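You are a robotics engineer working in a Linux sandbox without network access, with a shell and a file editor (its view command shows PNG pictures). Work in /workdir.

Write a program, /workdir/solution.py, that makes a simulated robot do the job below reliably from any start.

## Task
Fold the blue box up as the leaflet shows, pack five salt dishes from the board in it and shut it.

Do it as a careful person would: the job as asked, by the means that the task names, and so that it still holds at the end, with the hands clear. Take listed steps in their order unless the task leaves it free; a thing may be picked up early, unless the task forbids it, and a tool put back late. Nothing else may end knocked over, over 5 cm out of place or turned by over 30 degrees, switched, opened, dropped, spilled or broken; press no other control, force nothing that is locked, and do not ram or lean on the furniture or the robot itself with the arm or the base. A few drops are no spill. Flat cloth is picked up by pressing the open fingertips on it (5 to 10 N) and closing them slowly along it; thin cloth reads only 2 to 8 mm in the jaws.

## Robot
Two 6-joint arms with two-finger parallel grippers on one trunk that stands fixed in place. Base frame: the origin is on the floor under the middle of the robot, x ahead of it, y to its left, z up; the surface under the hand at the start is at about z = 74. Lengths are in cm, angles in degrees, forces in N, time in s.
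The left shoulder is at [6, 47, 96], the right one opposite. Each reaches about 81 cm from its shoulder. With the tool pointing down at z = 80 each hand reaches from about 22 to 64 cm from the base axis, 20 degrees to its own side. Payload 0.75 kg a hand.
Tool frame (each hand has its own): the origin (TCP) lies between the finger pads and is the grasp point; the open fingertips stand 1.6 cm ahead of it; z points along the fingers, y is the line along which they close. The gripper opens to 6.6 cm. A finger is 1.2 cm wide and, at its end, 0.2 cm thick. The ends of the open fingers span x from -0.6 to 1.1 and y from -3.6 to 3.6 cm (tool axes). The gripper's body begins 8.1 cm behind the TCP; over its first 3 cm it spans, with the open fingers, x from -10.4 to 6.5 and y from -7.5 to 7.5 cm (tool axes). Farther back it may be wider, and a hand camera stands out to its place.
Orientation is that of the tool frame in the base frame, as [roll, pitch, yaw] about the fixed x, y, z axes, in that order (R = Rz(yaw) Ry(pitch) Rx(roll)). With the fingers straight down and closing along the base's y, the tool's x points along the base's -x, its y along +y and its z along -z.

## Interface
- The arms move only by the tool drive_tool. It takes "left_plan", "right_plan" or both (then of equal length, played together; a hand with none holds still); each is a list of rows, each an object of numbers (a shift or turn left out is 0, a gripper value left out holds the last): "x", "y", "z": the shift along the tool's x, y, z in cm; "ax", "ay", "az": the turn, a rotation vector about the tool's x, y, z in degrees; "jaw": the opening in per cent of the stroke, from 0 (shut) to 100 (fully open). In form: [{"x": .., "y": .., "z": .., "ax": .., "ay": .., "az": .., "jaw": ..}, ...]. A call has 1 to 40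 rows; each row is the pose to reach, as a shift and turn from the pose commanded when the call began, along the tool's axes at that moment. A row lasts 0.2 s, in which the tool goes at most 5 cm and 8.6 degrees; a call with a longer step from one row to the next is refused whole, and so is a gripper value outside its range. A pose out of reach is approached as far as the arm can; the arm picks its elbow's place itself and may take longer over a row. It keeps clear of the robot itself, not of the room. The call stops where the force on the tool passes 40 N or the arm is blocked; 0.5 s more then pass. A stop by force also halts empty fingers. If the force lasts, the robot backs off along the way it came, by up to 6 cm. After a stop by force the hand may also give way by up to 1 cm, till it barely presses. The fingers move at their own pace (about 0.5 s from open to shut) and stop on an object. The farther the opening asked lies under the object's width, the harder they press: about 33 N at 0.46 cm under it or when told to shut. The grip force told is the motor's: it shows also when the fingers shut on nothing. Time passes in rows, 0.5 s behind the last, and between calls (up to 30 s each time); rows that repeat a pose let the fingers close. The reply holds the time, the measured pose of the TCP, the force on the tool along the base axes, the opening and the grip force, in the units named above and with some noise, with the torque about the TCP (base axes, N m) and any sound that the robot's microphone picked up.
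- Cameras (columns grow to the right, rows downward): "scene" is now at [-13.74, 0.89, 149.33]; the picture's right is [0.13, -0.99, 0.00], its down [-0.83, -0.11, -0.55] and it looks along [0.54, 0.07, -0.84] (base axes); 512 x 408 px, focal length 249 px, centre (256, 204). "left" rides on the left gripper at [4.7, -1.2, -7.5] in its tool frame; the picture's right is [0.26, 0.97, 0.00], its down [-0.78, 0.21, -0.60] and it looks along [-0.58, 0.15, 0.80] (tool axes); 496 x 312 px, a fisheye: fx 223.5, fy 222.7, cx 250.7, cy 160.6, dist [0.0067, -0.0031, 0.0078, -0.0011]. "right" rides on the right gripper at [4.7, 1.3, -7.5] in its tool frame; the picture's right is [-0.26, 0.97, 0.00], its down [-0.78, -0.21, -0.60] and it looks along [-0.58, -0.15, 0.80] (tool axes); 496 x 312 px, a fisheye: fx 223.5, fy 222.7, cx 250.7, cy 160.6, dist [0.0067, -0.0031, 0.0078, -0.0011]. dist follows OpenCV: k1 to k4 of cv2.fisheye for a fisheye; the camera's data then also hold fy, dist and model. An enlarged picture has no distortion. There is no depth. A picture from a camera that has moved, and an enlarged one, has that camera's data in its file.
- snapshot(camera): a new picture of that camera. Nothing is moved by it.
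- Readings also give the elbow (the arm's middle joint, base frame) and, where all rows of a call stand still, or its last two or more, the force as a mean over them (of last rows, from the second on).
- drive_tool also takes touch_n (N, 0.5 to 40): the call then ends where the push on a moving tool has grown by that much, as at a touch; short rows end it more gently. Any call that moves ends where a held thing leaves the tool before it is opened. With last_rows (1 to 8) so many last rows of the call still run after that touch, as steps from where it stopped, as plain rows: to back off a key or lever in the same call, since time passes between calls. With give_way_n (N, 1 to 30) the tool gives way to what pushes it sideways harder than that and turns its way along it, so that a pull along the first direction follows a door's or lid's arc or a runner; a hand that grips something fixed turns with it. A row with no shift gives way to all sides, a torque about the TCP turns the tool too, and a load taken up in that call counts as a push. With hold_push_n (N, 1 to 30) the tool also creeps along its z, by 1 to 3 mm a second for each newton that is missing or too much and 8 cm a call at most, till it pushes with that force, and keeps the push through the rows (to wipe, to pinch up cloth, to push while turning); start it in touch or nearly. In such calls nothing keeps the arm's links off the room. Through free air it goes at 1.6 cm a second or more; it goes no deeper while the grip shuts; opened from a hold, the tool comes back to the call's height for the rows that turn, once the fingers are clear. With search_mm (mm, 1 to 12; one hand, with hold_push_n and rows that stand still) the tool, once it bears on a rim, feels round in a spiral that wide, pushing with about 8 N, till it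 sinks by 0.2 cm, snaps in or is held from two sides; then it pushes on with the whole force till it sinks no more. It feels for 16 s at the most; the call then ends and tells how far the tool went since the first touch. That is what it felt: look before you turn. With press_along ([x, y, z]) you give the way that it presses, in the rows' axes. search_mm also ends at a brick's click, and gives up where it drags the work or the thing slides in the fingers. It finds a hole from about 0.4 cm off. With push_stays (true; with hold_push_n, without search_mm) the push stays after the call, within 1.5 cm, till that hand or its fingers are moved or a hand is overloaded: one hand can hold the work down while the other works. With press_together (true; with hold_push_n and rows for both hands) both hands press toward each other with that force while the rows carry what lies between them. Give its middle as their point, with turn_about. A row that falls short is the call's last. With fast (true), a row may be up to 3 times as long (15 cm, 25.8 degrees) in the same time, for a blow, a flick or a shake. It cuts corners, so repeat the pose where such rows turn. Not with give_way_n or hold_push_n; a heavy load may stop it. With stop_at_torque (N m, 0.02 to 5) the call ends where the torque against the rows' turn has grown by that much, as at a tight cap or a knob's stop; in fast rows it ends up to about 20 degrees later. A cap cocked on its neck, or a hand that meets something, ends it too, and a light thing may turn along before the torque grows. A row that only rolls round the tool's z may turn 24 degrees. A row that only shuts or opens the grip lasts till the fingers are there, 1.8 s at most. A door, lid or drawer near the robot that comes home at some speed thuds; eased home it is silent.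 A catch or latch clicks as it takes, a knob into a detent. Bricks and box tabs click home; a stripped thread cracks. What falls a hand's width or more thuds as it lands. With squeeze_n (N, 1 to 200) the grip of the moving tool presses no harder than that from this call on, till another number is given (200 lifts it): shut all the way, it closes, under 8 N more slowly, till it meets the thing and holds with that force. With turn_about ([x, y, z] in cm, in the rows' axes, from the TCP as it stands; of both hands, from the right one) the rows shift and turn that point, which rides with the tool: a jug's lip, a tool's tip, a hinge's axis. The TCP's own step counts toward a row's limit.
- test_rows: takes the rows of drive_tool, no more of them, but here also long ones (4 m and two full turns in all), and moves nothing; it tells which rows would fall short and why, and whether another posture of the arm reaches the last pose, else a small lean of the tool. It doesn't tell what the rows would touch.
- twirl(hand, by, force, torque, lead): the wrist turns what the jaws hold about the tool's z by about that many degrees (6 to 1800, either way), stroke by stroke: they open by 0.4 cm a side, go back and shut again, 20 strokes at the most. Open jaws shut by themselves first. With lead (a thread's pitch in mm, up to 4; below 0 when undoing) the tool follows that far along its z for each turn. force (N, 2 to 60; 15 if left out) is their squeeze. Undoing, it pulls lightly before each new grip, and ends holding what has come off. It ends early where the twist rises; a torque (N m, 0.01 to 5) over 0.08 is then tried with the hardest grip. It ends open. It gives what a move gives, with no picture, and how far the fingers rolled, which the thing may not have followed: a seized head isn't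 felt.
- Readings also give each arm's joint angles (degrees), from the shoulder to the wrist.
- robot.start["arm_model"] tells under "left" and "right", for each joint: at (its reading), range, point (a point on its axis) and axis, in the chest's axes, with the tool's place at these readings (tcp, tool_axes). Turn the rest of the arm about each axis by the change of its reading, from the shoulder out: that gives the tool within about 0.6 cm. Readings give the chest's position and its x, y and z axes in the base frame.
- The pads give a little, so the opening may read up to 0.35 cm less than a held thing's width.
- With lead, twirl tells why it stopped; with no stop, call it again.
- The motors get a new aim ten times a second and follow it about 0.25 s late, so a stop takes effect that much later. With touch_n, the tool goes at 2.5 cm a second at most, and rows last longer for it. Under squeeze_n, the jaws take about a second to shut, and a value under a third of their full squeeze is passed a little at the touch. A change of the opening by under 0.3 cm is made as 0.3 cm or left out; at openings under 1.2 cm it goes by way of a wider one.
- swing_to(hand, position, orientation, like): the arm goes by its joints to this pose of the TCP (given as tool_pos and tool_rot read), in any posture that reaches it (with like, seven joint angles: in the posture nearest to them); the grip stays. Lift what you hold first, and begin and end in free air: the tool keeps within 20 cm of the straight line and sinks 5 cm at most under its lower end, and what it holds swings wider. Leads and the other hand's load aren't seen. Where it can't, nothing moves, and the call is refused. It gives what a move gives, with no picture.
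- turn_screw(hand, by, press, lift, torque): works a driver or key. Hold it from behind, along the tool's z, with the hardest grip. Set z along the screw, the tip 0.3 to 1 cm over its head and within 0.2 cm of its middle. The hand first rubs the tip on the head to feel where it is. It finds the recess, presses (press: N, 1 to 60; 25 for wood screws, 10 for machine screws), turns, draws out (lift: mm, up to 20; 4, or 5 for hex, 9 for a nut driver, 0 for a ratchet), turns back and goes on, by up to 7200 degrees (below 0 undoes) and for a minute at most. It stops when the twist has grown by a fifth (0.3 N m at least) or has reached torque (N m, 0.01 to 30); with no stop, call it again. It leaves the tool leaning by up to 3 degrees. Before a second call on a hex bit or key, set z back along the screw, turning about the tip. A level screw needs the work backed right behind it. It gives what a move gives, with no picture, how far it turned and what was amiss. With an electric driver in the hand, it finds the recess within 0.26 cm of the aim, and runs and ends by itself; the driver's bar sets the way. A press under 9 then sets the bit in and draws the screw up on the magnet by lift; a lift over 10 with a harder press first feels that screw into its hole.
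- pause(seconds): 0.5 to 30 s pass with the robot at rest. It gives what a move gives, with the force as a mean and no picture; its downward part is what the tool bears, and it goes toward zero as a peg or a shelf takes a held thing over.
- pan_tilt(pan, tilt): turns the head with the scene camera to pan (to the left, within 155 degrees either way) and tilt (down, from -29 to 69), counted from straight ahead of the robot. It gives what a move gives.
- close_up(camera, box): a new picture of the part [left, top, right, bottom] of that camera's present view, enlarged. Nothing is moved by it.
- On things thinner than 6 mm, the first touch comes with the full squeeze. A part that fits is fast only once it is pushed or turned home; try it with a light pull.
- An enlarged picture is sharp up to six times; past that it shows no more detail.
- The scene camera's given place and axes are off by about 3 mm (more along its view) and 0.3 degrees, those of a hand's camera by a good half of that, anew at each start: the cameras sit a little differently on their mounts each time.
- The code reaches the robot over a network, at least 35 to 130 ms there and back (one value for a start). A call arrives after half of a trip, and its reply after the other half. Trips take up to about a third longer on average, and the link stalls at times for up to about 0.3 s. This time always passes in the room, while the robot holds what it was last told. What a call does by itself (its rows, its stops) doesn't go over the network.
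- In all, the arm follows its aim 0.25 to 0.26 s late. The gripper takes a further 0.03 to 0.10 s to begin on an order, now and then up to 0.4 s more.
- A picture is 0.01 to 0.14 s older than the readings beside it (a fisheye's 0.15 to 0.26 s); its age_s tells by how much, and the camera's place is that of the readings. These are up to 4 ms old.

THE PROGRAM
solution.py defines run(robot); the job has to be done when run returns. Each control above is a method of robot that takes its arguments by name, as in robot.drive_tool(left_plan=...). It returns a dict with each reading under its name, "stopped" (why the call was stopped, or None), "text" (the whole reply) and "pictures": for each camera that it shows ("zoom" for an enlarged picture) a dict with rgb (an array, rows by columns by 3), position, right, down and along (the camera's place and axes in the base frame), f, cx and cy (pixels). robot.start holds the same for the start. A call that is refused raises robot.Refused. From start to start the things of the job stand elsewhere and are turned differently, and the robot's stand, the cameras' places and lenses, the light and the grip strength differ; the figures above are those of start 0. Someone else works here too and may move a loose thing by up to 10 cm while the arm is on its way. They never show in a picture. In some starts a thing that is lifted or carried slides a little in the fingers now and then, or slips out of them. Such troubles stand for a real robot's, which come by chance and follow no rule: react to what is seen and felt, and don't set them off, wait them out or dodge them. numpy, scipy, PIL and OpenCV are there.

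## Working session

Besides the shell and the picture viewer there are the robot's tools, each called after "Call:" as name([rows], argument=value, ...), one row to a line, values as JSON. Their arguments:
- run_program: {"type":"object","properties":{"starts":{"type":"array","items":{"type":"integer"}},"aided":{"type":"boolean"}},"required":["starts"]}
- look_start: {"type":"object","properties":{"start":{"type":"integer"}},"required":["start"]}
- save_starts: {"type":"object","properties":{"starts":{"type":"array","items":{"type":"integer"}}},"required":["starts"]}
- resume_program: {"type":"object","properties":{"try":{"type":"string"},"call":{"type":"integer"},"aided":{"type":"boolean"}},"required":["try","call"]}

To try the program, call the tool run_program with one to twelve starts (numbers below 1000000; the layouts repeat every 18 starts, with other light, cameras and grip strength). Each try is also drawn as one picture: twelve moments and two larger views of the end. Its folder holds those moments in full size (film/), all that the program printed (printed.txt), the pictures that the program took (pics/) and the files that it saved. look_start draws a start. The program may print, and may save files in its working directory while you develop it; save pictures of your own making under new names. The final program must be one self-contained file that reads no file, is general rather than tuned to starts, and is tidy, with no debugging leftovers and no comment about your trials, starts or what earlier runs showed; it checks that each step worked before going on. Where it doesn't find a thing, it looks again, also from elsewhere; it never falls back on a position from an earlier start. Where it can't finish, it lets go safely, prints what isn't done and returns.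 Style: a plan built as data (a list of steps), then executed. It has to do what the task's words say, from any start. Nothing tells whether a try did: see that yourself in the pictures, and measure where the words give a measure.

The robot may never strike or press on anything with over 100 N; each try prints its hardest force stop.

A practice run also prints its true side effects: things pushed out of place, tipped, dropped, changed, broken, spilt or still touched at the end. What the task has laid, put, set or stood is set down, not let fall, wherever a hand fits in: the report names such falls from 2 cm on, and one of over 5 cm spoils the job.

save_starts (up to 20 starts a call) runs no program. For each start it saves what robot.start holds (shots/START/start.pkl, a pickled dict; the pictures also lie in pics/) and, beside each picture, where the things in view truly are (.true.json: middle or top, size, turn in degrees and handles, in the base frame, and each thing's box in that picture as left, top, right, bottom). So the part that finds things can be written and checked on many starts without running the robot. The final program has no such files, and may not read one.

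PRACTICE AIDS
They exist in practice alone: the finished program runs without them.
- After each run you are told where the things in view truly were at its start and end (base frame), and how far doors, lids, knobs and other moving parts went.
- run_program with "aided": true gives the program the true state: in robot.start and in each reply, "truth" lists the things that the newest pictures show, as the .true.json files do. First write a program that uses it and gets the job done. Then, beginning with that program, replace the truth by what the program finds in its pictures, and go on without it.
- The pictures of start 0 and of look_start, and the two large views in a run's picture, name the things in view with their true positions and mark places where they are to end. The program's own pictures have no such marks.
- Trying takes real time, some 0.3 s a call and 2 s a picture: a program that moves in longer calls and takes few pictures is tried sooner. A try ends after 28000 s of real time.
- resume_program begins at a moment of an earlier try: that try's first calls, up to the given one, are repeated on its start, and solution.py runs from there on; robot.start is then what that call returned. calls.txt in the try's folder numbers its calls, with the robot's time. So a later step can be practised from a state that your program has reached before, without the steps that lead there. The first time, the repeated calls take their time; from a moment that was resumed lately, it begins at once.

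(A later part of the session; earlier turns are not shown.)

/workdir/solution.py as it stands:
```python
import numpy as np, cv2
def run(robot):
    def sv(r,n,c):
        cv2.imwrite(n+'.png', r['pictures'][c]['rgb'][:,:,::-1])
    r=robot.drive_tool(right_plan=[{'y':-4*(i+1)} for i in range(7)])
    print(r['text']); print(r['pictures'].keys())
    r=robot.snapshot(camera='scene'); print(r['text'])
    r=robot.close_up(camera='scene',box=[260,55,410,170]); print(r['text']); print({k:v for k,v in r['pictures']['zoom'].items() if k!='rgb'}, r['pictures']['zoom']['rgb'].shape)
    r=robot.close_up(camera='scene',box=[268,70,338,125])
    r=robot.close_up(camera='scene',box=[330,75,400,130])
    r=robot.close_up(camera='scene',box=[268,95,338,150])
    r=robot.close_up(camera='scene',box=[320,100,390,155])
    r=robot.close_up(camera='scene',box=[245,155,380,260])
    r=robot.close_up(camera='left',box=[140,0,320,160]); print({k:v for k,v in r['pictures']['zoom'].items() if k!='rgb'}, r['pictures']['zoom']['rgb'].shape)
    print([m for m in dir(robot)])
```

```bash
cd /workdir && ls -R runs | head -60; cat runs/002_start0/calls.txt; python3 -c "
import json,pickle
for s in range(18):
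    th={}
    dishes=[]
    for c in ['scene','left','right']:
        for t in json.load(open(f'shots/{s}/pics/000_{c}.true.json'))['things']:
            if t['name']=='salt dish':
                if t['centre'] not in dishes: dishes.append(t['centre']); ds=t['size']
            else: th[t['name']]=t
    b=th['blue box']; d=pickle.load(open(f'shots/{s}/start.pkl','rb'))
    bo=th.get('board',{'centre':0,'yaw':0})
    print(s,b['centre'],b['size'],round(b['yaw']+90),'board',bo['centre'],bo['yaw'],ds,len(dishes), d['left_tool_pos'], d['right_tool_pos'])
    if s in(4,): 
        for k,v in th.items(): print('    ',v)
"
```

```text
runs:
002_start0

runs/002_start0:
calls.txt
film
film.png
pics
printed.txt
solution.py

runs/002_start0/film:
00_0s.png
01_0s.png
02_0s.png
03_2s.png
04_2s.png
05_2s.png
06_2s.png
07_2s.png
08_2s.png
09_3s.png
10_3s.png
11_3s.png

runs/002_start0/pics:
000_left.json
000_left.png
000_right.json
000_right.png
000_scene.json
000_scene.png
002_scene.json
002_scene.png
003_zoom.json
003_zoom.png
004_zoom.json
004_zoom.png
005_zoom.json
005_zoom.png
006_zoom.json
006_zoom.png
007_zoom.json
007_zoom.png
008_zoom.json
008_zoom.png
009_zoom.json
009_zoom.png
1 2.0 s drive_tool
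2 2.1 s snapshot
3 2.2 s close_up
4 2.3 s close_up
5 2.4 s close_up
6 2.5 s close_up
7 2.6 s close_up
8 2.7 s close_up
9 2.8 s close_up
0 [29.3, -13.0, 74.1] [26.3, 12.3, 0.3] -12 board [38.0, 16.1, 74.6] -103.0 [4.1, 4.1, 2.4] 5 [35.24, 22.48, 99.95] [28.62, -4.86, 107.47]
1 [31.0, -17.6, 74.1] [26.3, 12.3, 0.3] 9 board [41.5, 13.2, 74.6] -90.0 [4.1, 4.1, 2.4] 5 [37.38, 18.79, 102.36] [33.12, -12.5, 101.59]
2 [36.1, -12.8, 74.1] [26.3, 12.3, 0.3] 14 board [47.7, 17.2, 74.6] -92.0 [4.1, 4.1, 2.4] 5 [39.48, 20.99, 96.75] [34.55, -7.72, 101.16]
3 [32.8, -27.5, 74.1] [26.3, 12.3, 0.3] 19 board [40.6, 6.3, 74.6] 66.0 [4.1, 4.1, 2.4] 5 [34.42, 8.22, 96.79] [31.31, -16.54, 105.4]
4 [42.7, -26.0, 74.1] [26.3, 12.3, 0.3] 13 board 0 0 [4.1, 4.1, 2.4] 5 [35.92, 67.35, 96.7] [31.09, -17.01, 107.27]
     {'name': 'blue box', 'centre': [42.7, -26.0, 74.1], 'size': [26.3, 12.3, 0.3], 'yaw': -77.0, 'tilt': 0, 'foot_top_z': [74.0, 74.3], 'box': [157, 65, 297, 171]}
     {'name': 'blue box inside', 'top': [42.9, -25.9, 74.3], 'size': [23.6, 8.6], 'yaw': -77.0}
     {'name': 'blue box left front ear', 'centre': [31.4, -13.1, 74.1], 'handles': [[29.8, -14.3, 74.1]], 'moves': 'turns', 'axis': [-0.22, 0.98, 0.0], 'pivot': [33.7, -12.5, 74.1], 'now': 0.0, 'shut_open': [90.0, 0.0], 'box': [256, 36, 288, 66]}
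     {'name': 'blue box left side', 'centre': [39.4, -11.2, 74.1], 'moves': 'turns', 'axis': [0.98, 0.22, 0.0], 'pivot': [39.8, -13.1, 74.1], 'now': 0.0, 'shut_open': [90.0, 0.0], 'box': [268, 56, 313, 118]}
     {'name': 'blue box wall top', 'centre': [32.6, -28.3, 74.1], 'moves': 'turns', 'axis': [-0.22, 0.98, 0.0], 'pivot': [32.9, -28.2, 74.1], 'now': -0.0, 'shut_open': [90.0, 0.0], 'box': [146, 44, 256, 115]}
     {'name': 'blue box front wall', 'centre': [34.8, -27.8, 74.1], 'moves': 'turns', 'axis': [-0.22, 0.98, 0.0], 'pivot': [36.7, -27.3, 74.1], 'now': -0.0, 'shut_open': [90.0, 0.0], 'box': [145, 46, 268, 130]}
     {'name': 'blue box inner wall', 'centre': [30.4, -28.8, 74.1], 'handles': [[29.3, -29.0, 74.1]], 'moves': 'turns', 'axis': [-0.22, 0.98, 0.0], 'pivot': [32.3, -28.3, 74.1], 'now': 0.0, 'shut_open': [90.0, 0.0], 'box': [135, 27, 254, 114]}
     {'name': 'blue box left back ear', 'centre': [47.2, -9.5, 74.1], 'handles': [[49.0, -9.9, 74.1]], 'moves': 'turns', 'axis': [0.22, -0.98, 0.0], 'pivot': [45.1, -9.9, 74.1], 'now': 0.0, 'shut_open': [90.0, 0.0], 'box': [298, 110, 317, 135]}
     {'name': 'blue box back wall', 'centre': [50.7, -24.2, 74.1], 'moves': 'turns', 'axis': [0.22, -0.98, 0.0], 'pivot': [48.7, -24.6, 74.1], 'now': -0.0, 'shut_open': [90.0, 0.0], 'box': [191, 120, 303, 182]}
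     {'name': 'blue box left lid wing', 'centre': [55.2, -8.7, 74.1], 'handles': [[55.8, -7.6, 74.1]], 'moves': 'turns', 'axis': [0.98, 0.22, 0.0], 'pivot': [55.3, -10.1, 74.1], 'now': 0.0, 'shut_open': [90.0, 0.0], 'box': [303, 137, 328, 171]}
     {'name': 'blue box right front ear', 'centre': [38.0, -42.5, 74.1], 'handles': [[36.2, -42.5, 74.1]], 'moves': 'turns', 'axis': [-0.22, 0.98, 0.0], 'pivot': [40.4, -42.1, 74.1], 'now': 0.0, 'shut_open': [90.0, 0.0], 'box': [135, 112, 158, 139]}
5 [34.4, -12.7, 74.1] [26.3, 12.3, 0.3] 21 board 0 0 [4.1, 4.1, 2.4] 5 [35.21, 22.68, 104.66] [34.78, -6.22, 100.39]
6 [30.4, -13.4, 74.1] [26.3, 12.3, 0.3] -2 board [48.7, 16.3, 74.6] 2.0 [4.1, 4.1, 2.4] 5 [37.61, 18.15, 98.64] [32.92, -13.11, 103.75]
7 [38.5, -24.3, 74.1] [26.3, 12.3, 0.3] -15 board [43.7, 12.2, 74.6] 4.0 [4.1, 4.1, 2.4] 5 [33.65, 11.05, 104.99] [31.78, -15.67, 107.44]
8 [35.4, -13.8, 74.1] [26.3, 12.3, 0.3] 4 board [37.8, 20.3, 74.6] -100.0 [4.1, 4.1, 2.4] 5 [35.97, 21.39, 99.51] [34.89, -5.91, 101.24]
9 [32.1, -18.4, 74.1] [26.3, 12.3, 0.3] -25 board 0 0 [4.1, 4.1, 2.4] 5 [33.05, 12.67, 99.59] [39.28, -21.07, 97.82]
10 [33.1, -27.0, 74.1] [26.3, 12.3, 0.3] -20 board [42.7, 6.7, 74.6] -3.0 [4.1, 4.1, 2.4] 5 [34.0, 9.89, 102.98] [31.05, -17.07, 107.11]
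11 [37.2, -20.8, 74.1] [26.3, 12.3, 0.3] -8 board [41.3, 12.4, 74.6] -94.0 [4.1, 4.1, 2.4] 5 [31.62, 16.04, 105.76] [32.63, -13.79, 101.37]
12 [34.4, -23.1, 74.1] [26.3, 12.3, 0.3] -29 board [41.3, 7.3, 74.6] -89.0 [4.1, 4.1, 2.4] 5 [38.62, 16.15, 97.71] [32.27, -14.56, 104.57]
13 [32.9, -14.4, 74.1] [26.3, 12.3, 0.3] 28 board 0 0 [4.1, 4.1, 2.4] 5 [33.87, 24.61, 107.62] [34.25, -8.99, 99.99]
14 [39.1, -23.1, 74.1] [26.3, 12.3, 0.3] -7 board [48.8, 7.3, 74.6] -97.0 [4.1, 4.1, 2.4] 5 [27.8, 8.42, 105.79] [32.69, -13.66, 105.56]
15 [37.0, -18.2, 74.1] [26.3, 12.3, 0.3] -15 board [44.3, 11.9, 74.6] -74.0 [4.1, 4.1, 2.4] 5 [39.32, 14.3, 97.82] [37.28, -18.9, 102.14]
16 [32.9, -14.2, 74.1] [26.3, 12.3, 0.3] -13 board [41.5, 16.7, 74.6] -93.0 [4.1, 4.1, 2.4] 5 [37.1, 19.44, 102.61] [28.56, -5.24, 104.02]
17 [32.8, -13.0, 74.1] [26.3, 12.3, 0.3] -15 board [51.9, 22.1, 74.6] -73.0 [4.1, 4.1, 2.4] 5 [48.39, 33.72, 98.68] [28.63, -4.64, 106.6]
```

```bash
cd /workdir && python3 -c "
import cv2,numpy as np
a=[cv2.resize(cv2.imread(f'runs/002_start0/pics/00{i}_zoom.png'),None,fx=1.5,fy=1.5,interpolation=cv2.INTER_CUBIC) for i in (4,5,6,7)]
cv2.imwrite('v/leaf.png',np.vstack([np.hstack(a[:2]),np.hstack(a[2:])]))
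"
```

```text
(no output)
```

View /workdir/v/leaf.png

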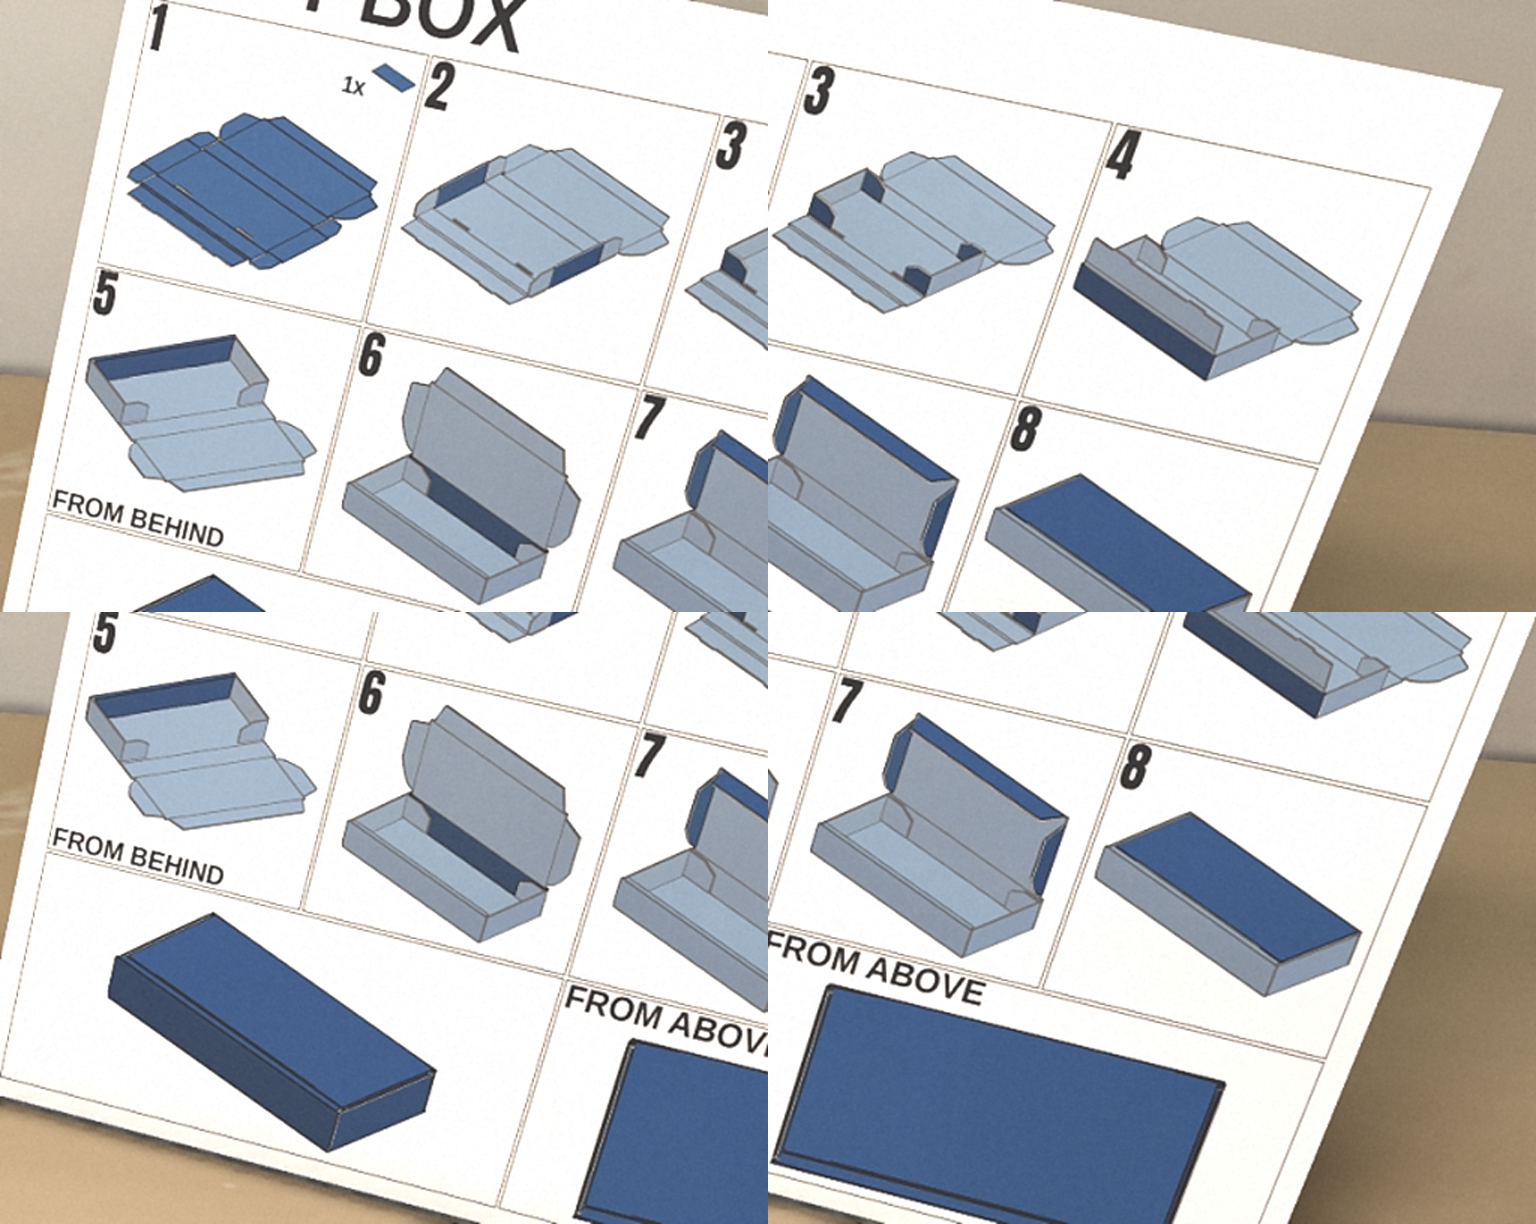

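View /workdir/runs/002_start0/film.png

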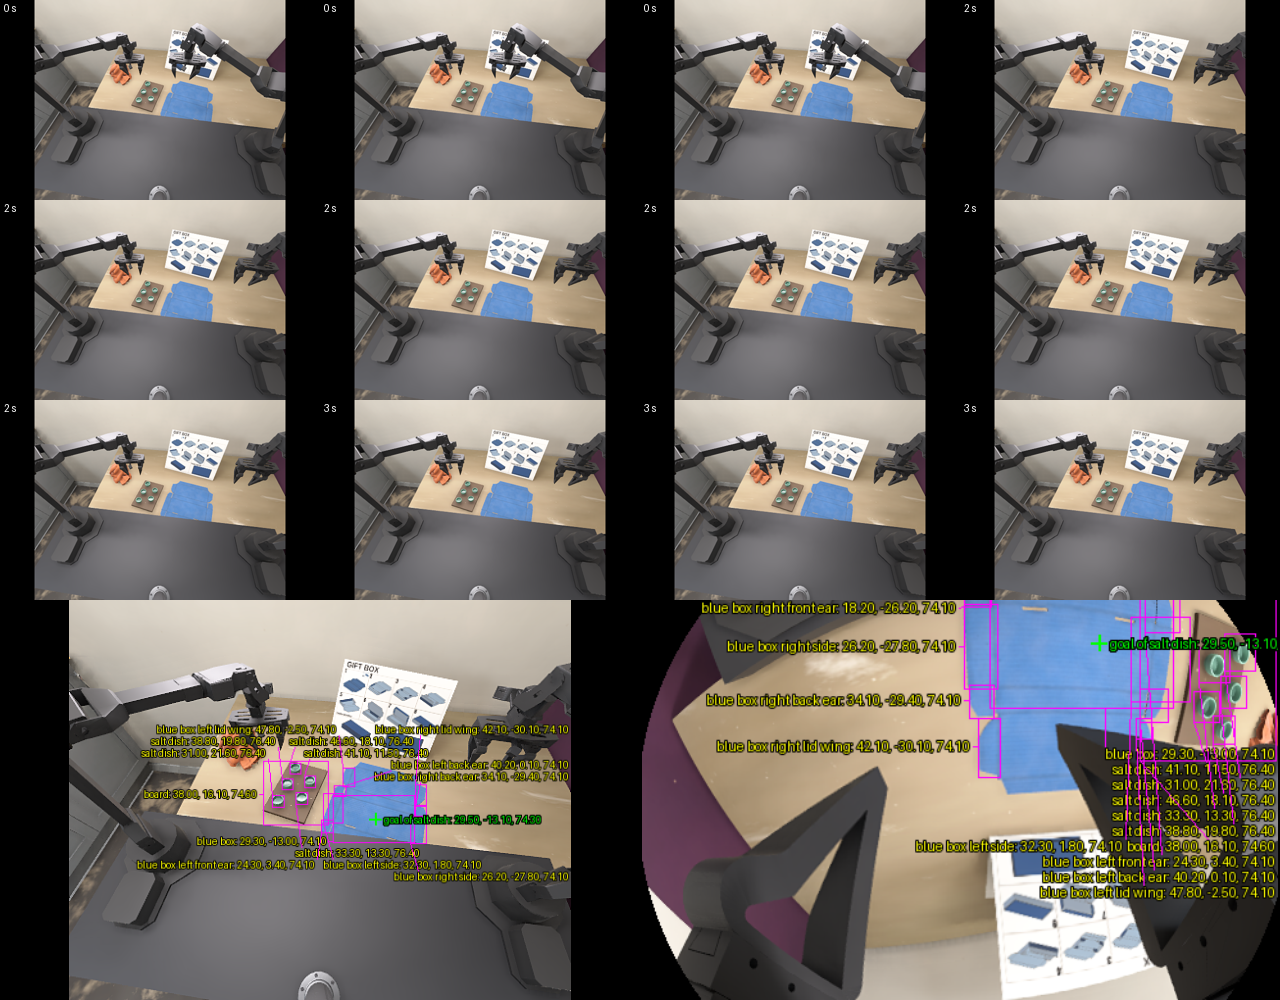

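```bash
cd /workdir && pip list 2>/dev/null | head -50; which gcc g++ cc; mkdir -p dev && cat > dev/base0.py <<'EOF'
import numpy as np, cv2, pickle, json
from scipy.spatial.transform import Rotation as Rot
def rpy(a): return Rot.from_euler('xyz', a, degrees=True).as_matrix()
def rv(a): return Rot.from_rotvec(np.radians(a)).as_matrix()
def torv(R): return Rot.from_matrix(R).as_rotvec(degrees=True)
DOWN=np.diag([-1.,1,-1])
class Rig:
    def __init__(s, robot):
        s.r=robot; s.last=robot.start; s.log=[]
        s.cmd={h:s.meas(h) for h in ('left','right')}
    def meas(s,h):
        return np.array(s.last[h+'_tool_pos'],float), rpy(s.last[h+'_tool_rot'])
    def move(s,h,p=None,R=None,jaw=None,step=3.0,turn=7.0,hold=0,**kw):
        p0,R0=s.cmd[h]
        p=p0 if p is None else np.array(p,float); R=R0 if R is None else R
        d=R0.T@(p-p0); w=torv(R0.T@R)
        n=max(1,int(np.ceil(max(np.linalg.norm(d)/step,np.linalg.norm(w)/turn))))
        rows=[]
        for i in list(range(1,n+1))+[n]*hold:
            t=i/n
            row=dict(zip(('x','y','z','ax','ay','az'),map(float,np.r_[d*t,w*t])))
            if jaw is not None: row['jaw']=jaw
            rows.append(row)
        r=s.r.drive_tool(**{h+'_plan':rows},**kw); s.last=r
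        s.cmd[h]=(p,R)
        if r['stopped']:
            print('STOP',r['stopped']); s.cmd[h]=s.meas(h)
        pm,Rm=s.meas(h)
        print(h,'cmd',np.round(p,2),'err',np.round(pm-p,2),np.round(torv(Rm@R.T),1),'F',r[h+'_contact_force'],'gap',r[h+'_finger_gap'])
        return r
    def zoom_at(s,P,mag=6,cam='scene'):
        c=s.r.start['pictures']['scene']
        d=np.array(P)-c['position']; z=d@c['along']
        u=c['cx']+c['f']*(d@c['right'])/z; v=c['cy']+c['f']*(d@c['down'])/z
        w,h=256/mag,204/mag
        return s.r.close_up(camera='scene',box=[int(u-w),int(v-h),int(u+w),int(v+h)])
EOF
cat dev/base0.py > solution.py; cat >> solution.py <<'EOF'
def run(robot):
    g=Rig(robot)
    g.move('right',[35,-50,100],DOWN)
    g.move('left',[30,20,100],DOWN)
    c=np.array([39.1,-23.1,74.2]); R=rv([0,0,-7])
    for a in (-9,4,18):
        for b in (-10,10):
            r=g.zoom_at(c+R@[a,b,0],mag=5)
    for t in r['truth']['things'] if isinstance(r['truth'],dict) else r['truth']: print(t)
    # gripper views
    for Rr,jaw in ((DOWN,100),(DOWN,0),(rv([0,0,90])@DOWN,0),(rv([0,0,90])@rv([0,-30,0])@DOWN,0),(rv([0,0,-90])@DOWN,100),(rv([0,-30,0])@DOWN,100),(rv([0,-30,0])@DOWN,0)):
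        r=g.move('left',[30,10,100],Rr,jaw=jaw,hold=3)
        p,Rm=g.meas('left')
        g.zoom_at(p-7*Rm[:,2],mag=3)
        g.zoom_at(p-2*Rm[:,2],mag=6)
        print(r['text'])
EOF
```

```text
which: no gcc in (/usr/local/sbin:/usr/local/bin:/usr/sbin:/usr/bin:/sbin:/bin)
which: no g++ in (/usr/local/sbin:/usr/local/bin:/usr/sbin:/usr/bin:/sbin:/bin)
which: no cc in (/usr/local/sbin:/usr/local/bin:/usr/sbin:/usr/bin:/sbin:/bin)
```

Call:
run_program(starts=[14], aided=true)

```text
start 14: the program ran to its end; ended at 29 s after 29 calls; force stops 0; side effects: none; picture: runs/003_start14/film.png
truly, at the start (base frame, cm): blue box middle [39.1, -23.1, 74.1], turned -97.0 degrees; salt dish middle [57.2, 10.1, 76.4], turned -97.0 degrees; blue box inside top [39.2, -23.1, 74.3], turned -97.0 degrees; salt dish middle [52.3, 3.0, 76.4], turned -97.0 degrees; salt dish middle [41.3, 12.0, 76.4], turned -97.0 degrees; salt dish middle [49.2, 11.0, 76.4], turned -97.0 degrees; salt dish middle [44.4, 4.0, 76.4], turned -97.0 degrees; blue box left front ear middle [32.8, -7.1, 74.1], turned to 0.0 degrees (shut 90.0, open 0.0); blue box front wall middle [31.0, -22.1, 74.1], turned to -0.0 degrees (shut 90.0, open 0.0); blue box wall top middle [28.7, -21.8, 74.1], turned to -0.0 degrees (shut 90.0, open 0.0); blue box left side middle [41.0, -8.1, 74.1], turned to 0.0 degrees (shut 90.0, open 0.0); blue box inner wall middle [26.5, -21.5, 74.1], turned to 0.0 degrees (shut 90.0, open 0.0); blue box left back ear middle [49.0, -9.2, 74.1], turned to 0.0 degrees (shut 90.0, open 0.0); blue box back wall middle [47.1, -24.1, 74.1], turned to -0.0 degrees (shut 90.0, open 0.0); board middle [48.8, 7.3, 74.6], turned -97.0 degrees; blue box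 right front ear middle [29.0, -37.0, 74.1], turned to 0.0 degrees (shut 90.0, open 0.0)
truly, at the end (base frame, cm): blue box middle [39.1, -23.1, 74.1], turned -97.0 degrees; salt dish middle [57.2, 10.1, 76.4], turned -97.0 degrees; blue box inside top [39.2, -23.1, 74.3], turned -97.0 degrees; salt dish middle [52.3, 3.0, 76.4], turned -97.0 degrees; salt dish middle [41.3, 12.0, 76.4], turned -97.0 degrees; salt dish middle [49.2, 11.0, 76.4], turned -97.0 degrees; salt dish middle [44.4, 4.0, 76.4], turned -97.0 degrees; blue box right side middle [37.2, -38.1, 74.1], turned to 0.0 degrees (shut 90.0, open 0.0); blue box right front ear middle [29.0, -37.0, 74.1], turned to 0.0 degrees (shut 90.0, open 0.0); blue box right back ear middle [45.2, -39.1, 74.1], turned to 0.0 degrees (shut 90.0, open 0.0); blue box left front ear middle [32.8, -7.1, 74.1], turned to 0.0 degrees (shut 90.0, open 0.0); board middle [48.8, 7.3, 74.6], turned -97.0 degrees; blue box right lid wing middle [53.1, -39.1, 74.1], turned to 0.0 degrees (shut 90.0, open 0.0); blue box left side middle [41.0, -8.1, 74.1], turned to 0.0 degrees (shut 90.0, open 0.0); blue box left back ear middle [49.0, -9.2, 74.1], turned to 0.0 degrees (shut 90.0, open 0.0); blue box front wall middle [31.0, -22.1, 74.1], turned to -0.0 degrees (shut 90.0, open 0.0)
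truly, parts that move: blue box left front ear turns from 90 (shut) to 0 (open) degrees: 0 at the start, 0 to 0 on the way, 0 at the end; blue box front wall turns from 90 (shut) to 0 (open) degrees: -0 at the start, -0 to -0 on the way, -0 at the end; blue box wall top turns from 90 (shut) to 0 (open) degrees: -0 at the start, -0 to -0 on the way, -0 at the end; blue box left side turns from 90 (shut) to 0 (open) degrees: 0 at the start, 0 to 0 on the way, 0 at the end; blue box inner wall turns from 90 (shut) to 0 (open) degrees: 0 at the start, 0 to 0 on the way, 0 at the end; blue box left back ear turns from 90 (shut) to 0 (open) degrees: 0 at the start, 0 to 0 on the way, 0 at the end; blue box back wall turns from 90 (shut) to 0 (open) degrees: -0 at the start, -0 to -0 on the way, -0 at the end; blue box right front ear turns from 90 (shut) to 0 (open) degrees: 0 at the start, 0 to 0 on the way, 0 at the end
1, 84.0, -33.1]
left_elbow: [13.79, 35.09, 123.08]
right_tool_pos: [34.9, -49.98, 99.56]
right_tool_rot: [179.1, -0.3, -180.0]
right_contact_force: [1.6, -0.1, 0.8]
right_mean force: [2.4, -0.19, 0.43]
right_wrist_torque: [-0.06, 0.11, 0.0]
right_finger_gap: 6.59
right_grip_force: 0.0
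right_joint angles: [-6.5, -11.1, 0.0, 114.8, 0.9, 76.8, -6.8]
right_elbow: [6.11, -46.99, 126.62]
left joints allow a turn about the tool's z of: [140.0, -200.0]
chest position: [-0.0, -0.0, 96.01]
chest axes: [[1.0, 0.0, 0.0], [0.0, 1.0, 0.0], [0.0, 0.0, 1.0]]
head pan, tilt: [-22.6, 43.2]
left cmd [ 30.  10. 100.] err [0.05 0.08 0.15] [-0.1  0.2 -0. ] F [-0.6, 7.5, -2.7] gap 6.59
time_s: 26.9
left_tool_pos: [30.05, 10.08, 100.15]
left_tool_rot: [-179.9, 29.8, 180.0]
left_contact_force: [-0.6, 7.5, -2.7]
left_mean force: [-1.09, 6.56, -3.13]
left_wrist_torque: [-0.4, 0.01, -0.2]
left_finger_gap: 6.59
left_grip_force: 0.0
left_joint angles: [69.0, 8.6, 0.0, 95.4, -30.1, 67.4, 78.7]
left_elbow: [9.71, 37.3, 124.82]
right_tool_pos: [34.9, -49.98, 99.56]
right_tool_rot: [179.1, -0.3, -180.0]
right_contact_force: [2.1, 0.0, 0.5]
right_mean force: [2.05, -0.21, 0.12]
right_wrist_torque: [-0.02, 0.09, 0.03]
right_finger_gap: 6.59
right_grip_force: 0.2
right_joint angles: [-6.5, -11.1, 0.0, 114.8, 0.9, 76.8, -6.8]
right_elbow: [5.98, -47.01, 126.61]
left joints allow a turn about the tool's z of: [250.0, -90.0]
chest position: [-0.0, -0.0, 96.01]
chest axes: [[1.0, 0.0, 0.0], [0.0, 1.0, 0.0], [0.0, 0.0, 1.0]]
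head pan, tilt: [-22.6, 43.2]
left cmd [ 30.  10. 100.] err [0.02 0.03 0.19] [-0.1 -0.  -0. ] F [-0.8, 2.8, -1.4] gap 0.0
time_s: 28.9
left_tool_pos: [30.02, 10.03, 100.19]
left_tool_rot: [-179.9, 30.0, -180.0]
left_contact_force: [-0.8, 2.8, -1.4]
left_mean force: [-0.5, 4.52, -1.62]
left_wrist_torque: [-0.23, 0.08, -0.11]
left_finger_gap: 0.0
left_grip_force: 22.6
left_joint angles: [69.2, 8.6, 0.0, 95.4, -30.3, 67.4, 78.8]
left_elbow: [9.71, 37.3, 124.82]
right_tool_pos: [34.9, -49.98, 99.57]
right_tool_rot: [179.1, -0.3, -180.0]
right_contact_force: [1.5, 0.1, 0.5]
right_mean force: [1.97, -0.12, -0.01]
right_wrist_torque: [0.0, 0.05, -0.04]
right_finger_gap: 6.59
right_grip_force: 0.1
right_joint angles: [-6.5, -11.2, 0.0, 114.8, 0.9, 76.8, -6.8]
right_elbow: [5.98, -47.01, 126.61]
left joints allow a turn about the tool's z of: [250.0, -90.0]
chest position: [-0.0, -0.0, 96.01]
chest axes: [[1.0, 0.0, 0.0], [0.0, 1.0, 0.0], [0.0, 0.0, 1.0]]
head pan, tilt: [-22.6, 43.2]
```

```bash
cd /workdir && grep -E "cmd|name" runs/003_start14/printed.txt | cut -c1-330; ls runs/003_start14/pics | grep png; python3 -c "
import cv2,numpy as np,glob
f=sorted(glob.glob('runs/003_start14/pics/*zoom.png'))[6:]
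a=[cv2.imread(x) for x in f]
cv2.imwrite('v/g1.png',np.vstack([np.hstack(a[0:6:2]),np.hstack(a[1:6:2]),np.hstack(a[8:14:2]),np.hstack(a[9:14:2])]))
"
```

```text
right cmd [ 35. -50. 100.] err [ 0.04  0.18 -0.3 ] [0.7 0.3 0.2] F [6.0, -0.5, 4.6] gap 6.59
left cmd [ 30.  20. 100.] err [-0.09 -0.33 -0.41] [0.6 0.7 0.2] F [11.1, -13.8, 3.3] gap 6.59
{'name': 'blue box', 'centre': [39.1, -23.1, 74.1], 'size': [26.3, 12.3, 0.3], 'yaw': -97.0, 'tilt': 0, 'foot_top_z': [74.0, 74.3]}
{'name': 'salt dish', 'centre': [57.2, 10.1, 76.4], 'size': [4.1, 4.1, 2.4], 'yaw': -97.0, 'tilt': 0, 'foot_top_z': [75.2, 77.6]}
{'name': 'blue box inside', 'top': [39.2, -23.1, 74.3], 'size': [23.6, 8.6], 'yaw': -97.0}
{'name': 'salt dish', 'centre': [52.3, 3.0, 76.4], 'size': [4.1, 4.1, 2.4], 'yaw': -97.0, 'tilt': 0, 'foot_top_z': [75.2, 77.6]}
{'name': 'salt dish', 'centre': [41.3, 12.0, 76.4], 'size': [4.1, 4.1, 2.4], 'yaw': -97.0, 'tilt': 0, 'foot_top_z': [75.2, 77.6]}
{'name': 'salt dish', 'centre': [49.2, 11.0, 76.4], 'size': [4.1, 4.1, 2.4], 'yaw': -97.0, 'tilt': 0, 'foot_top_z': [75.2, 77.6]}
{'name': 'salt dish', 'centre': [44.4, 4.0, 76.4], 'size': [4.1, 4.1, 2.4], 'yaw': -97.0, 'tilt': 0, 'foot_top_z': [75.2, 77.6]}
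{'name': 'blue box right side', 'centre': [37.2, -38.1, 74.1], 'moves': 'turns', 'axis': [-0.99, 0.13, 0.0], 'pivot': [37.4, -36.1, 74.1], 'now': 0.0, 'shut_open': [90.0, 0.0]}
{'name': 'blue box right front ear', 'centre': [29.0, -37.0, 74.1], 'handles': [[27.2, -36.4, 74.1]], 'moves': 'turns', 'axis': [0.13, 0.99, 0.0], 'pivot': [31.4, -37.4, 74.1], 'now': 0.0, 'shut_open': [90.0, 0.0]}
{'name': 'blue box right back ear', 'centre': [45.2, -39.1, 74.1], 'handles': [[46.8, -38.9, 74.1]], 'moves': 'turns', 'axis': [-0.13, -0.99, 0.0], 'pivot': [42.9, -38.9, 74.1], 'now': 0.0, 'shut_open': [90.0, 0.0]}
{'name': 'blue box right lid wing', 'centre': [53.1, -39.1, 74.1], 'handles': [[53.9, -40.1, 74.1]], 'moves': 'turns', 'axis': [-0.99, 0.13, 0.0], 'pivot': [53.1, -37.7, 74.1], 'now': 0.0, 'shut_open': [90.0, 0.0]}
{'name': 'board', 'centre': [48.8, 7.3, 74.6], 'size': [16.0, 25.0, 1.2], 'yaw': -97.0, 'tilt': 0, 'foot_top_z': [74.0, 75.2]}
{'name': 'blue box left front ear', 'centre': [32.8, -7.1, 74.1], 'handles': [[30.9, -7.7, 74.1]], 'moves': 'turns', 'axis': [0.13, 0.99, 0.0], 'pivot': [35.2, -7.3, 74.1], 'now': 0.0, 'shut_open': [90.0, 0.0]}
{'name': 'blue box front wall', 'centre': [31.0, -22.1, 74.1], 'moves': 'turns', 'axis': [0.13, 0.99, 0.0], 'pivot': [33.0, -22.3, 74.1], 'now': -0.0, 'shut_open': [90.0, 0.0]}
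{'name': 'blue box back wall', 'centre': [47.1, -24.1, 74.1], 'moves': 'turns', 'axis': [-0.13, -0.99, 0.0], 'pivot': [45.2, -23.9, 74.1], 'now': -0.0, 'shut_open': [90.0, 0.0]}
{'name': 'blue box wall top', 'centre': [28.7, -21.8, 74.1], 'moves': 'turns', 'axis': [0.13, 0.99, 0.0], 'pivot': [29.1, -21.8, 74.1], 'now': -0.0, 'shut_open': [90.0, 0.0]}
left cmd [ 30.  10. 100.] err [-0.02  0.17  0.27] [-0.5 -0.2 -0. ] F [-10.4, 17.5, -6.6] gap 6.59
left cmd [ 30.  10. 100.] err [0.   0.12 0.24] [-0.4 -0.2 -0. ] F [-7.8, 12.2, -5.4] gap 0.0
left cmd [ 30.  10. 100.] err [-0.02  0.05  0.27] [-0.4 -0.1  0. ] F [3.6, -4.7, 5.3] gap 0.0
left cmd [ 30.  10. 100.] err [0.08 0.15 0.42] [-0.7 -0.   0.3] F [-12.8, 25.4, -8.0] gap 0.0
left cmd [ 30.  10. 100.] err [-0.07  0.11 -0.23] [0.2 0.3 0. ] F [-7.6, 11.0, -7.9] gap 6.59
left cmd [ 30.  10. 100.] err [0.05 0.08 0.15] [-0.1  0.2 -0. ] F [-0.6, 7.5, -2.7] gap 6.59
left cmd [ 30.  10. 100.] err [0.02 0.03 0.19] [-0.1 -0.  -0. ] F [-0.8, 2.8, -1.4] gap 0.0
000_left.png
000_right.png
000_scene.png
003_zoom.png
004_zoom.png
006_zoom.png
007_zoom.png
008_zoom.png
009_zoom.png
011_zoom.png
012_zoom.png
014_zoom.png
015_zoom.png
018_zoom.png
019_zoom.png
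021_zoom.png
022_zoom.png
025_zoom.png
026_zoom.png
028_zoom.png
029_zoom.png
032_zoom.png
033_zoom.png
```

View /workdir/v/g1.png

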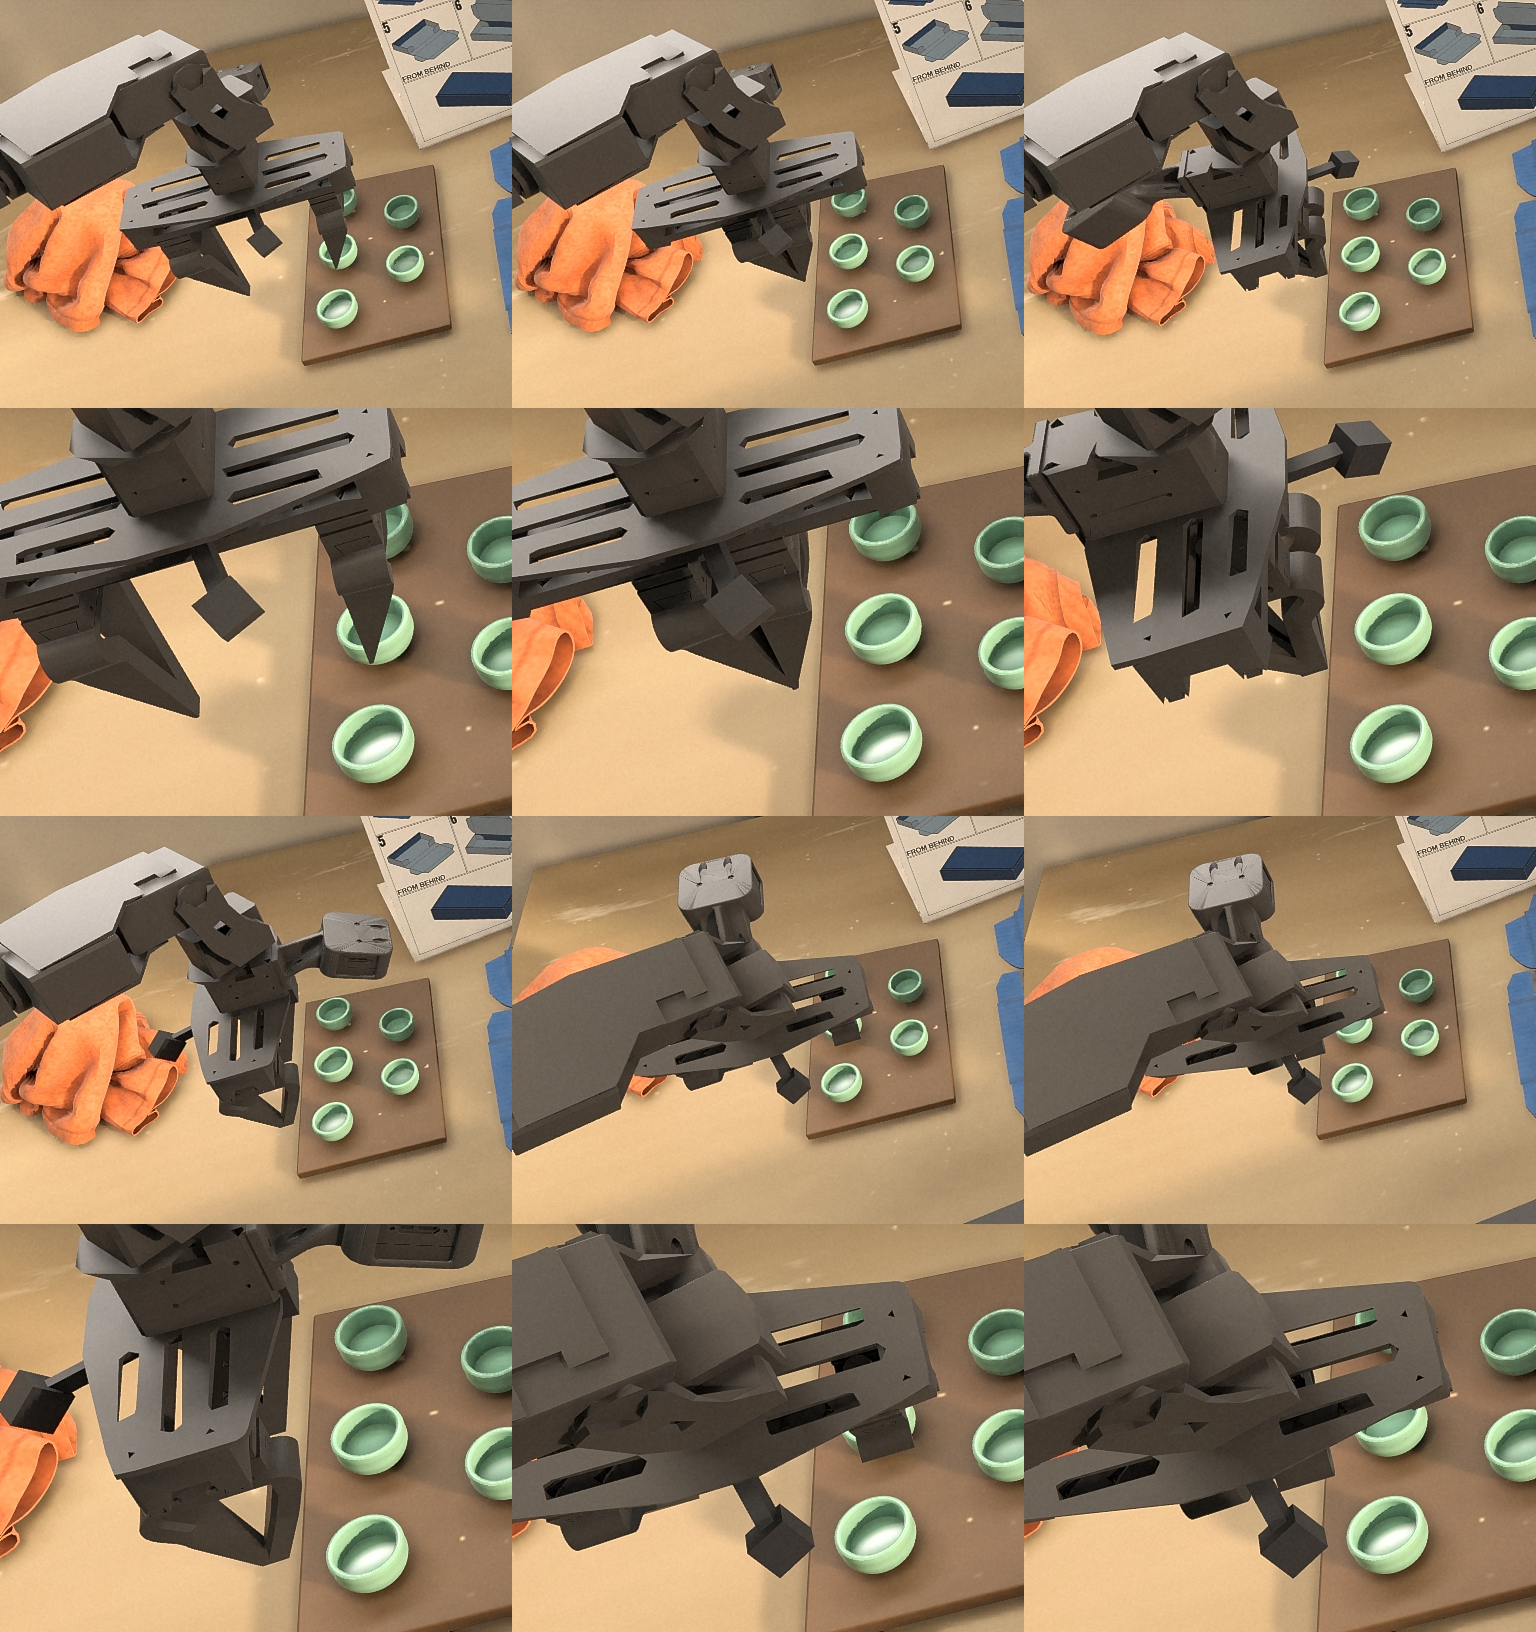

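```bash
cd /workdir && cat > dev/tools.py <<'EOF'
import numpy as np, cv2, json, glob, pickle
from scipy.spatial.transform import Rotation as Rot
def load(path):
    c=json.load(open(path.replace('.png','.json')))
    for k in ('position','right','down','along'): c[k]=np.array(c[k],float)
    c['rgb']=cv2.imread(path)[:,:,::-1].copy()
    return c
def proj(c,P):
    d=np.asarray(P,float)-c['position']
    x,y,z=d@c['right'],d@c['down'],d@c['along']
    if c.get('model')=='fisheye':
        r=np.hypot(x,y); th=np.arctan2(r,z); k=c['dist']
        td=th*(1+k[0]*th**2+k[1]*th**4+k[2]*th**6+k[3]*th**8)
        s=td/np.maximum(r,1e-9)
        return np.stack([c['cx']+c['f']*x*s,c['cy']+c['fy']*y*s],-1)
    return np.stack([c['cx']+c['f']*x/z,c['cy']+c.get('fy',c['f'])*y/z],-1)
def sheet(ims,cols,scale=1.0):
    h=max(i.shape[0] for i in ims); w=max(i.shape[1] for i in ims)
    rows=(len(ims)+cols-1)//cols
    o=np.zeros((rows*h,cols*w,3),np.uint8)
    for k,i in enumerate(ims):
        o[k//cols*h:k//cols*h+i.shape[0],k%cols*w:k%cols*w+i.shape[1]]=i
    if scale!=1: o=cv2.resize(o,None,fx=scale,fy=scale,interpolation=cv2.INTER_AREA if scale<1 else cv2.INTER_CUBIC)
    return o
EOF
python3 - <<'EOF'
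import sys; sys.path.insert(0,'dev')
from tools import *
f=sorted(glob.glob('runs/003_start14/pics/*zoom.png'))[:6]
S=36
yaw=np.radians(-7.2)
# box frame: X toward lid, Y left
X,Y=np.meshgrid(np.arange(28,-17,-1/S),np.arange(19,-19,-1/S),indexing='ij')
P=np.stack([39.1+X*np.cos(yaw)-Y*np.sin(yaw),-23.1+X*np.sin(yaw)+Y*np.cos(yaw),np.full_like(X,74.27)],-1)
acc=np.zeros(X.shape+(3,));w=np.zeros(X.shape)
for p in f:
    c=load(p); uv=proj(c,P).astype(np.float32)-0.5
    im=cv2.remap(c['rgb'],uv[...,0],uv[...,1],cv2.INTER_CUBIC)
    m=np.clip(np.minimum(np.minimum(uv[...,0],511-uv[...,0]),np.minimum(uv[...,1],407-uv[...,1])),0,None)
    acc+=im*m[...,None]; w+=m
o=(acc/np.maximum(w,1e-6)[...,None]).astype(np.uint8)[:,:,::-1].copy()
cv2.imwrite('v/blank_raw.png',o)
for x in range(-16,28,2):
    r=int((28-x)*S); cv2.line(o,(0,r),(14,r),(0,0,0)); cv2.putText(o,str(x),(16,r+4),0,0.45,(0,0,0))
for y in range(-18,19,2):
    r=int((19-y)*S); cv2.line(o,(r,0),(r,14),(0,0,0)); cv2.putText(o,str(y),(r-8,28),0,0.45,(0,0,0))
cv2.imwrite('v/blank.png',o)
EOF
```

```text
(no output)
```

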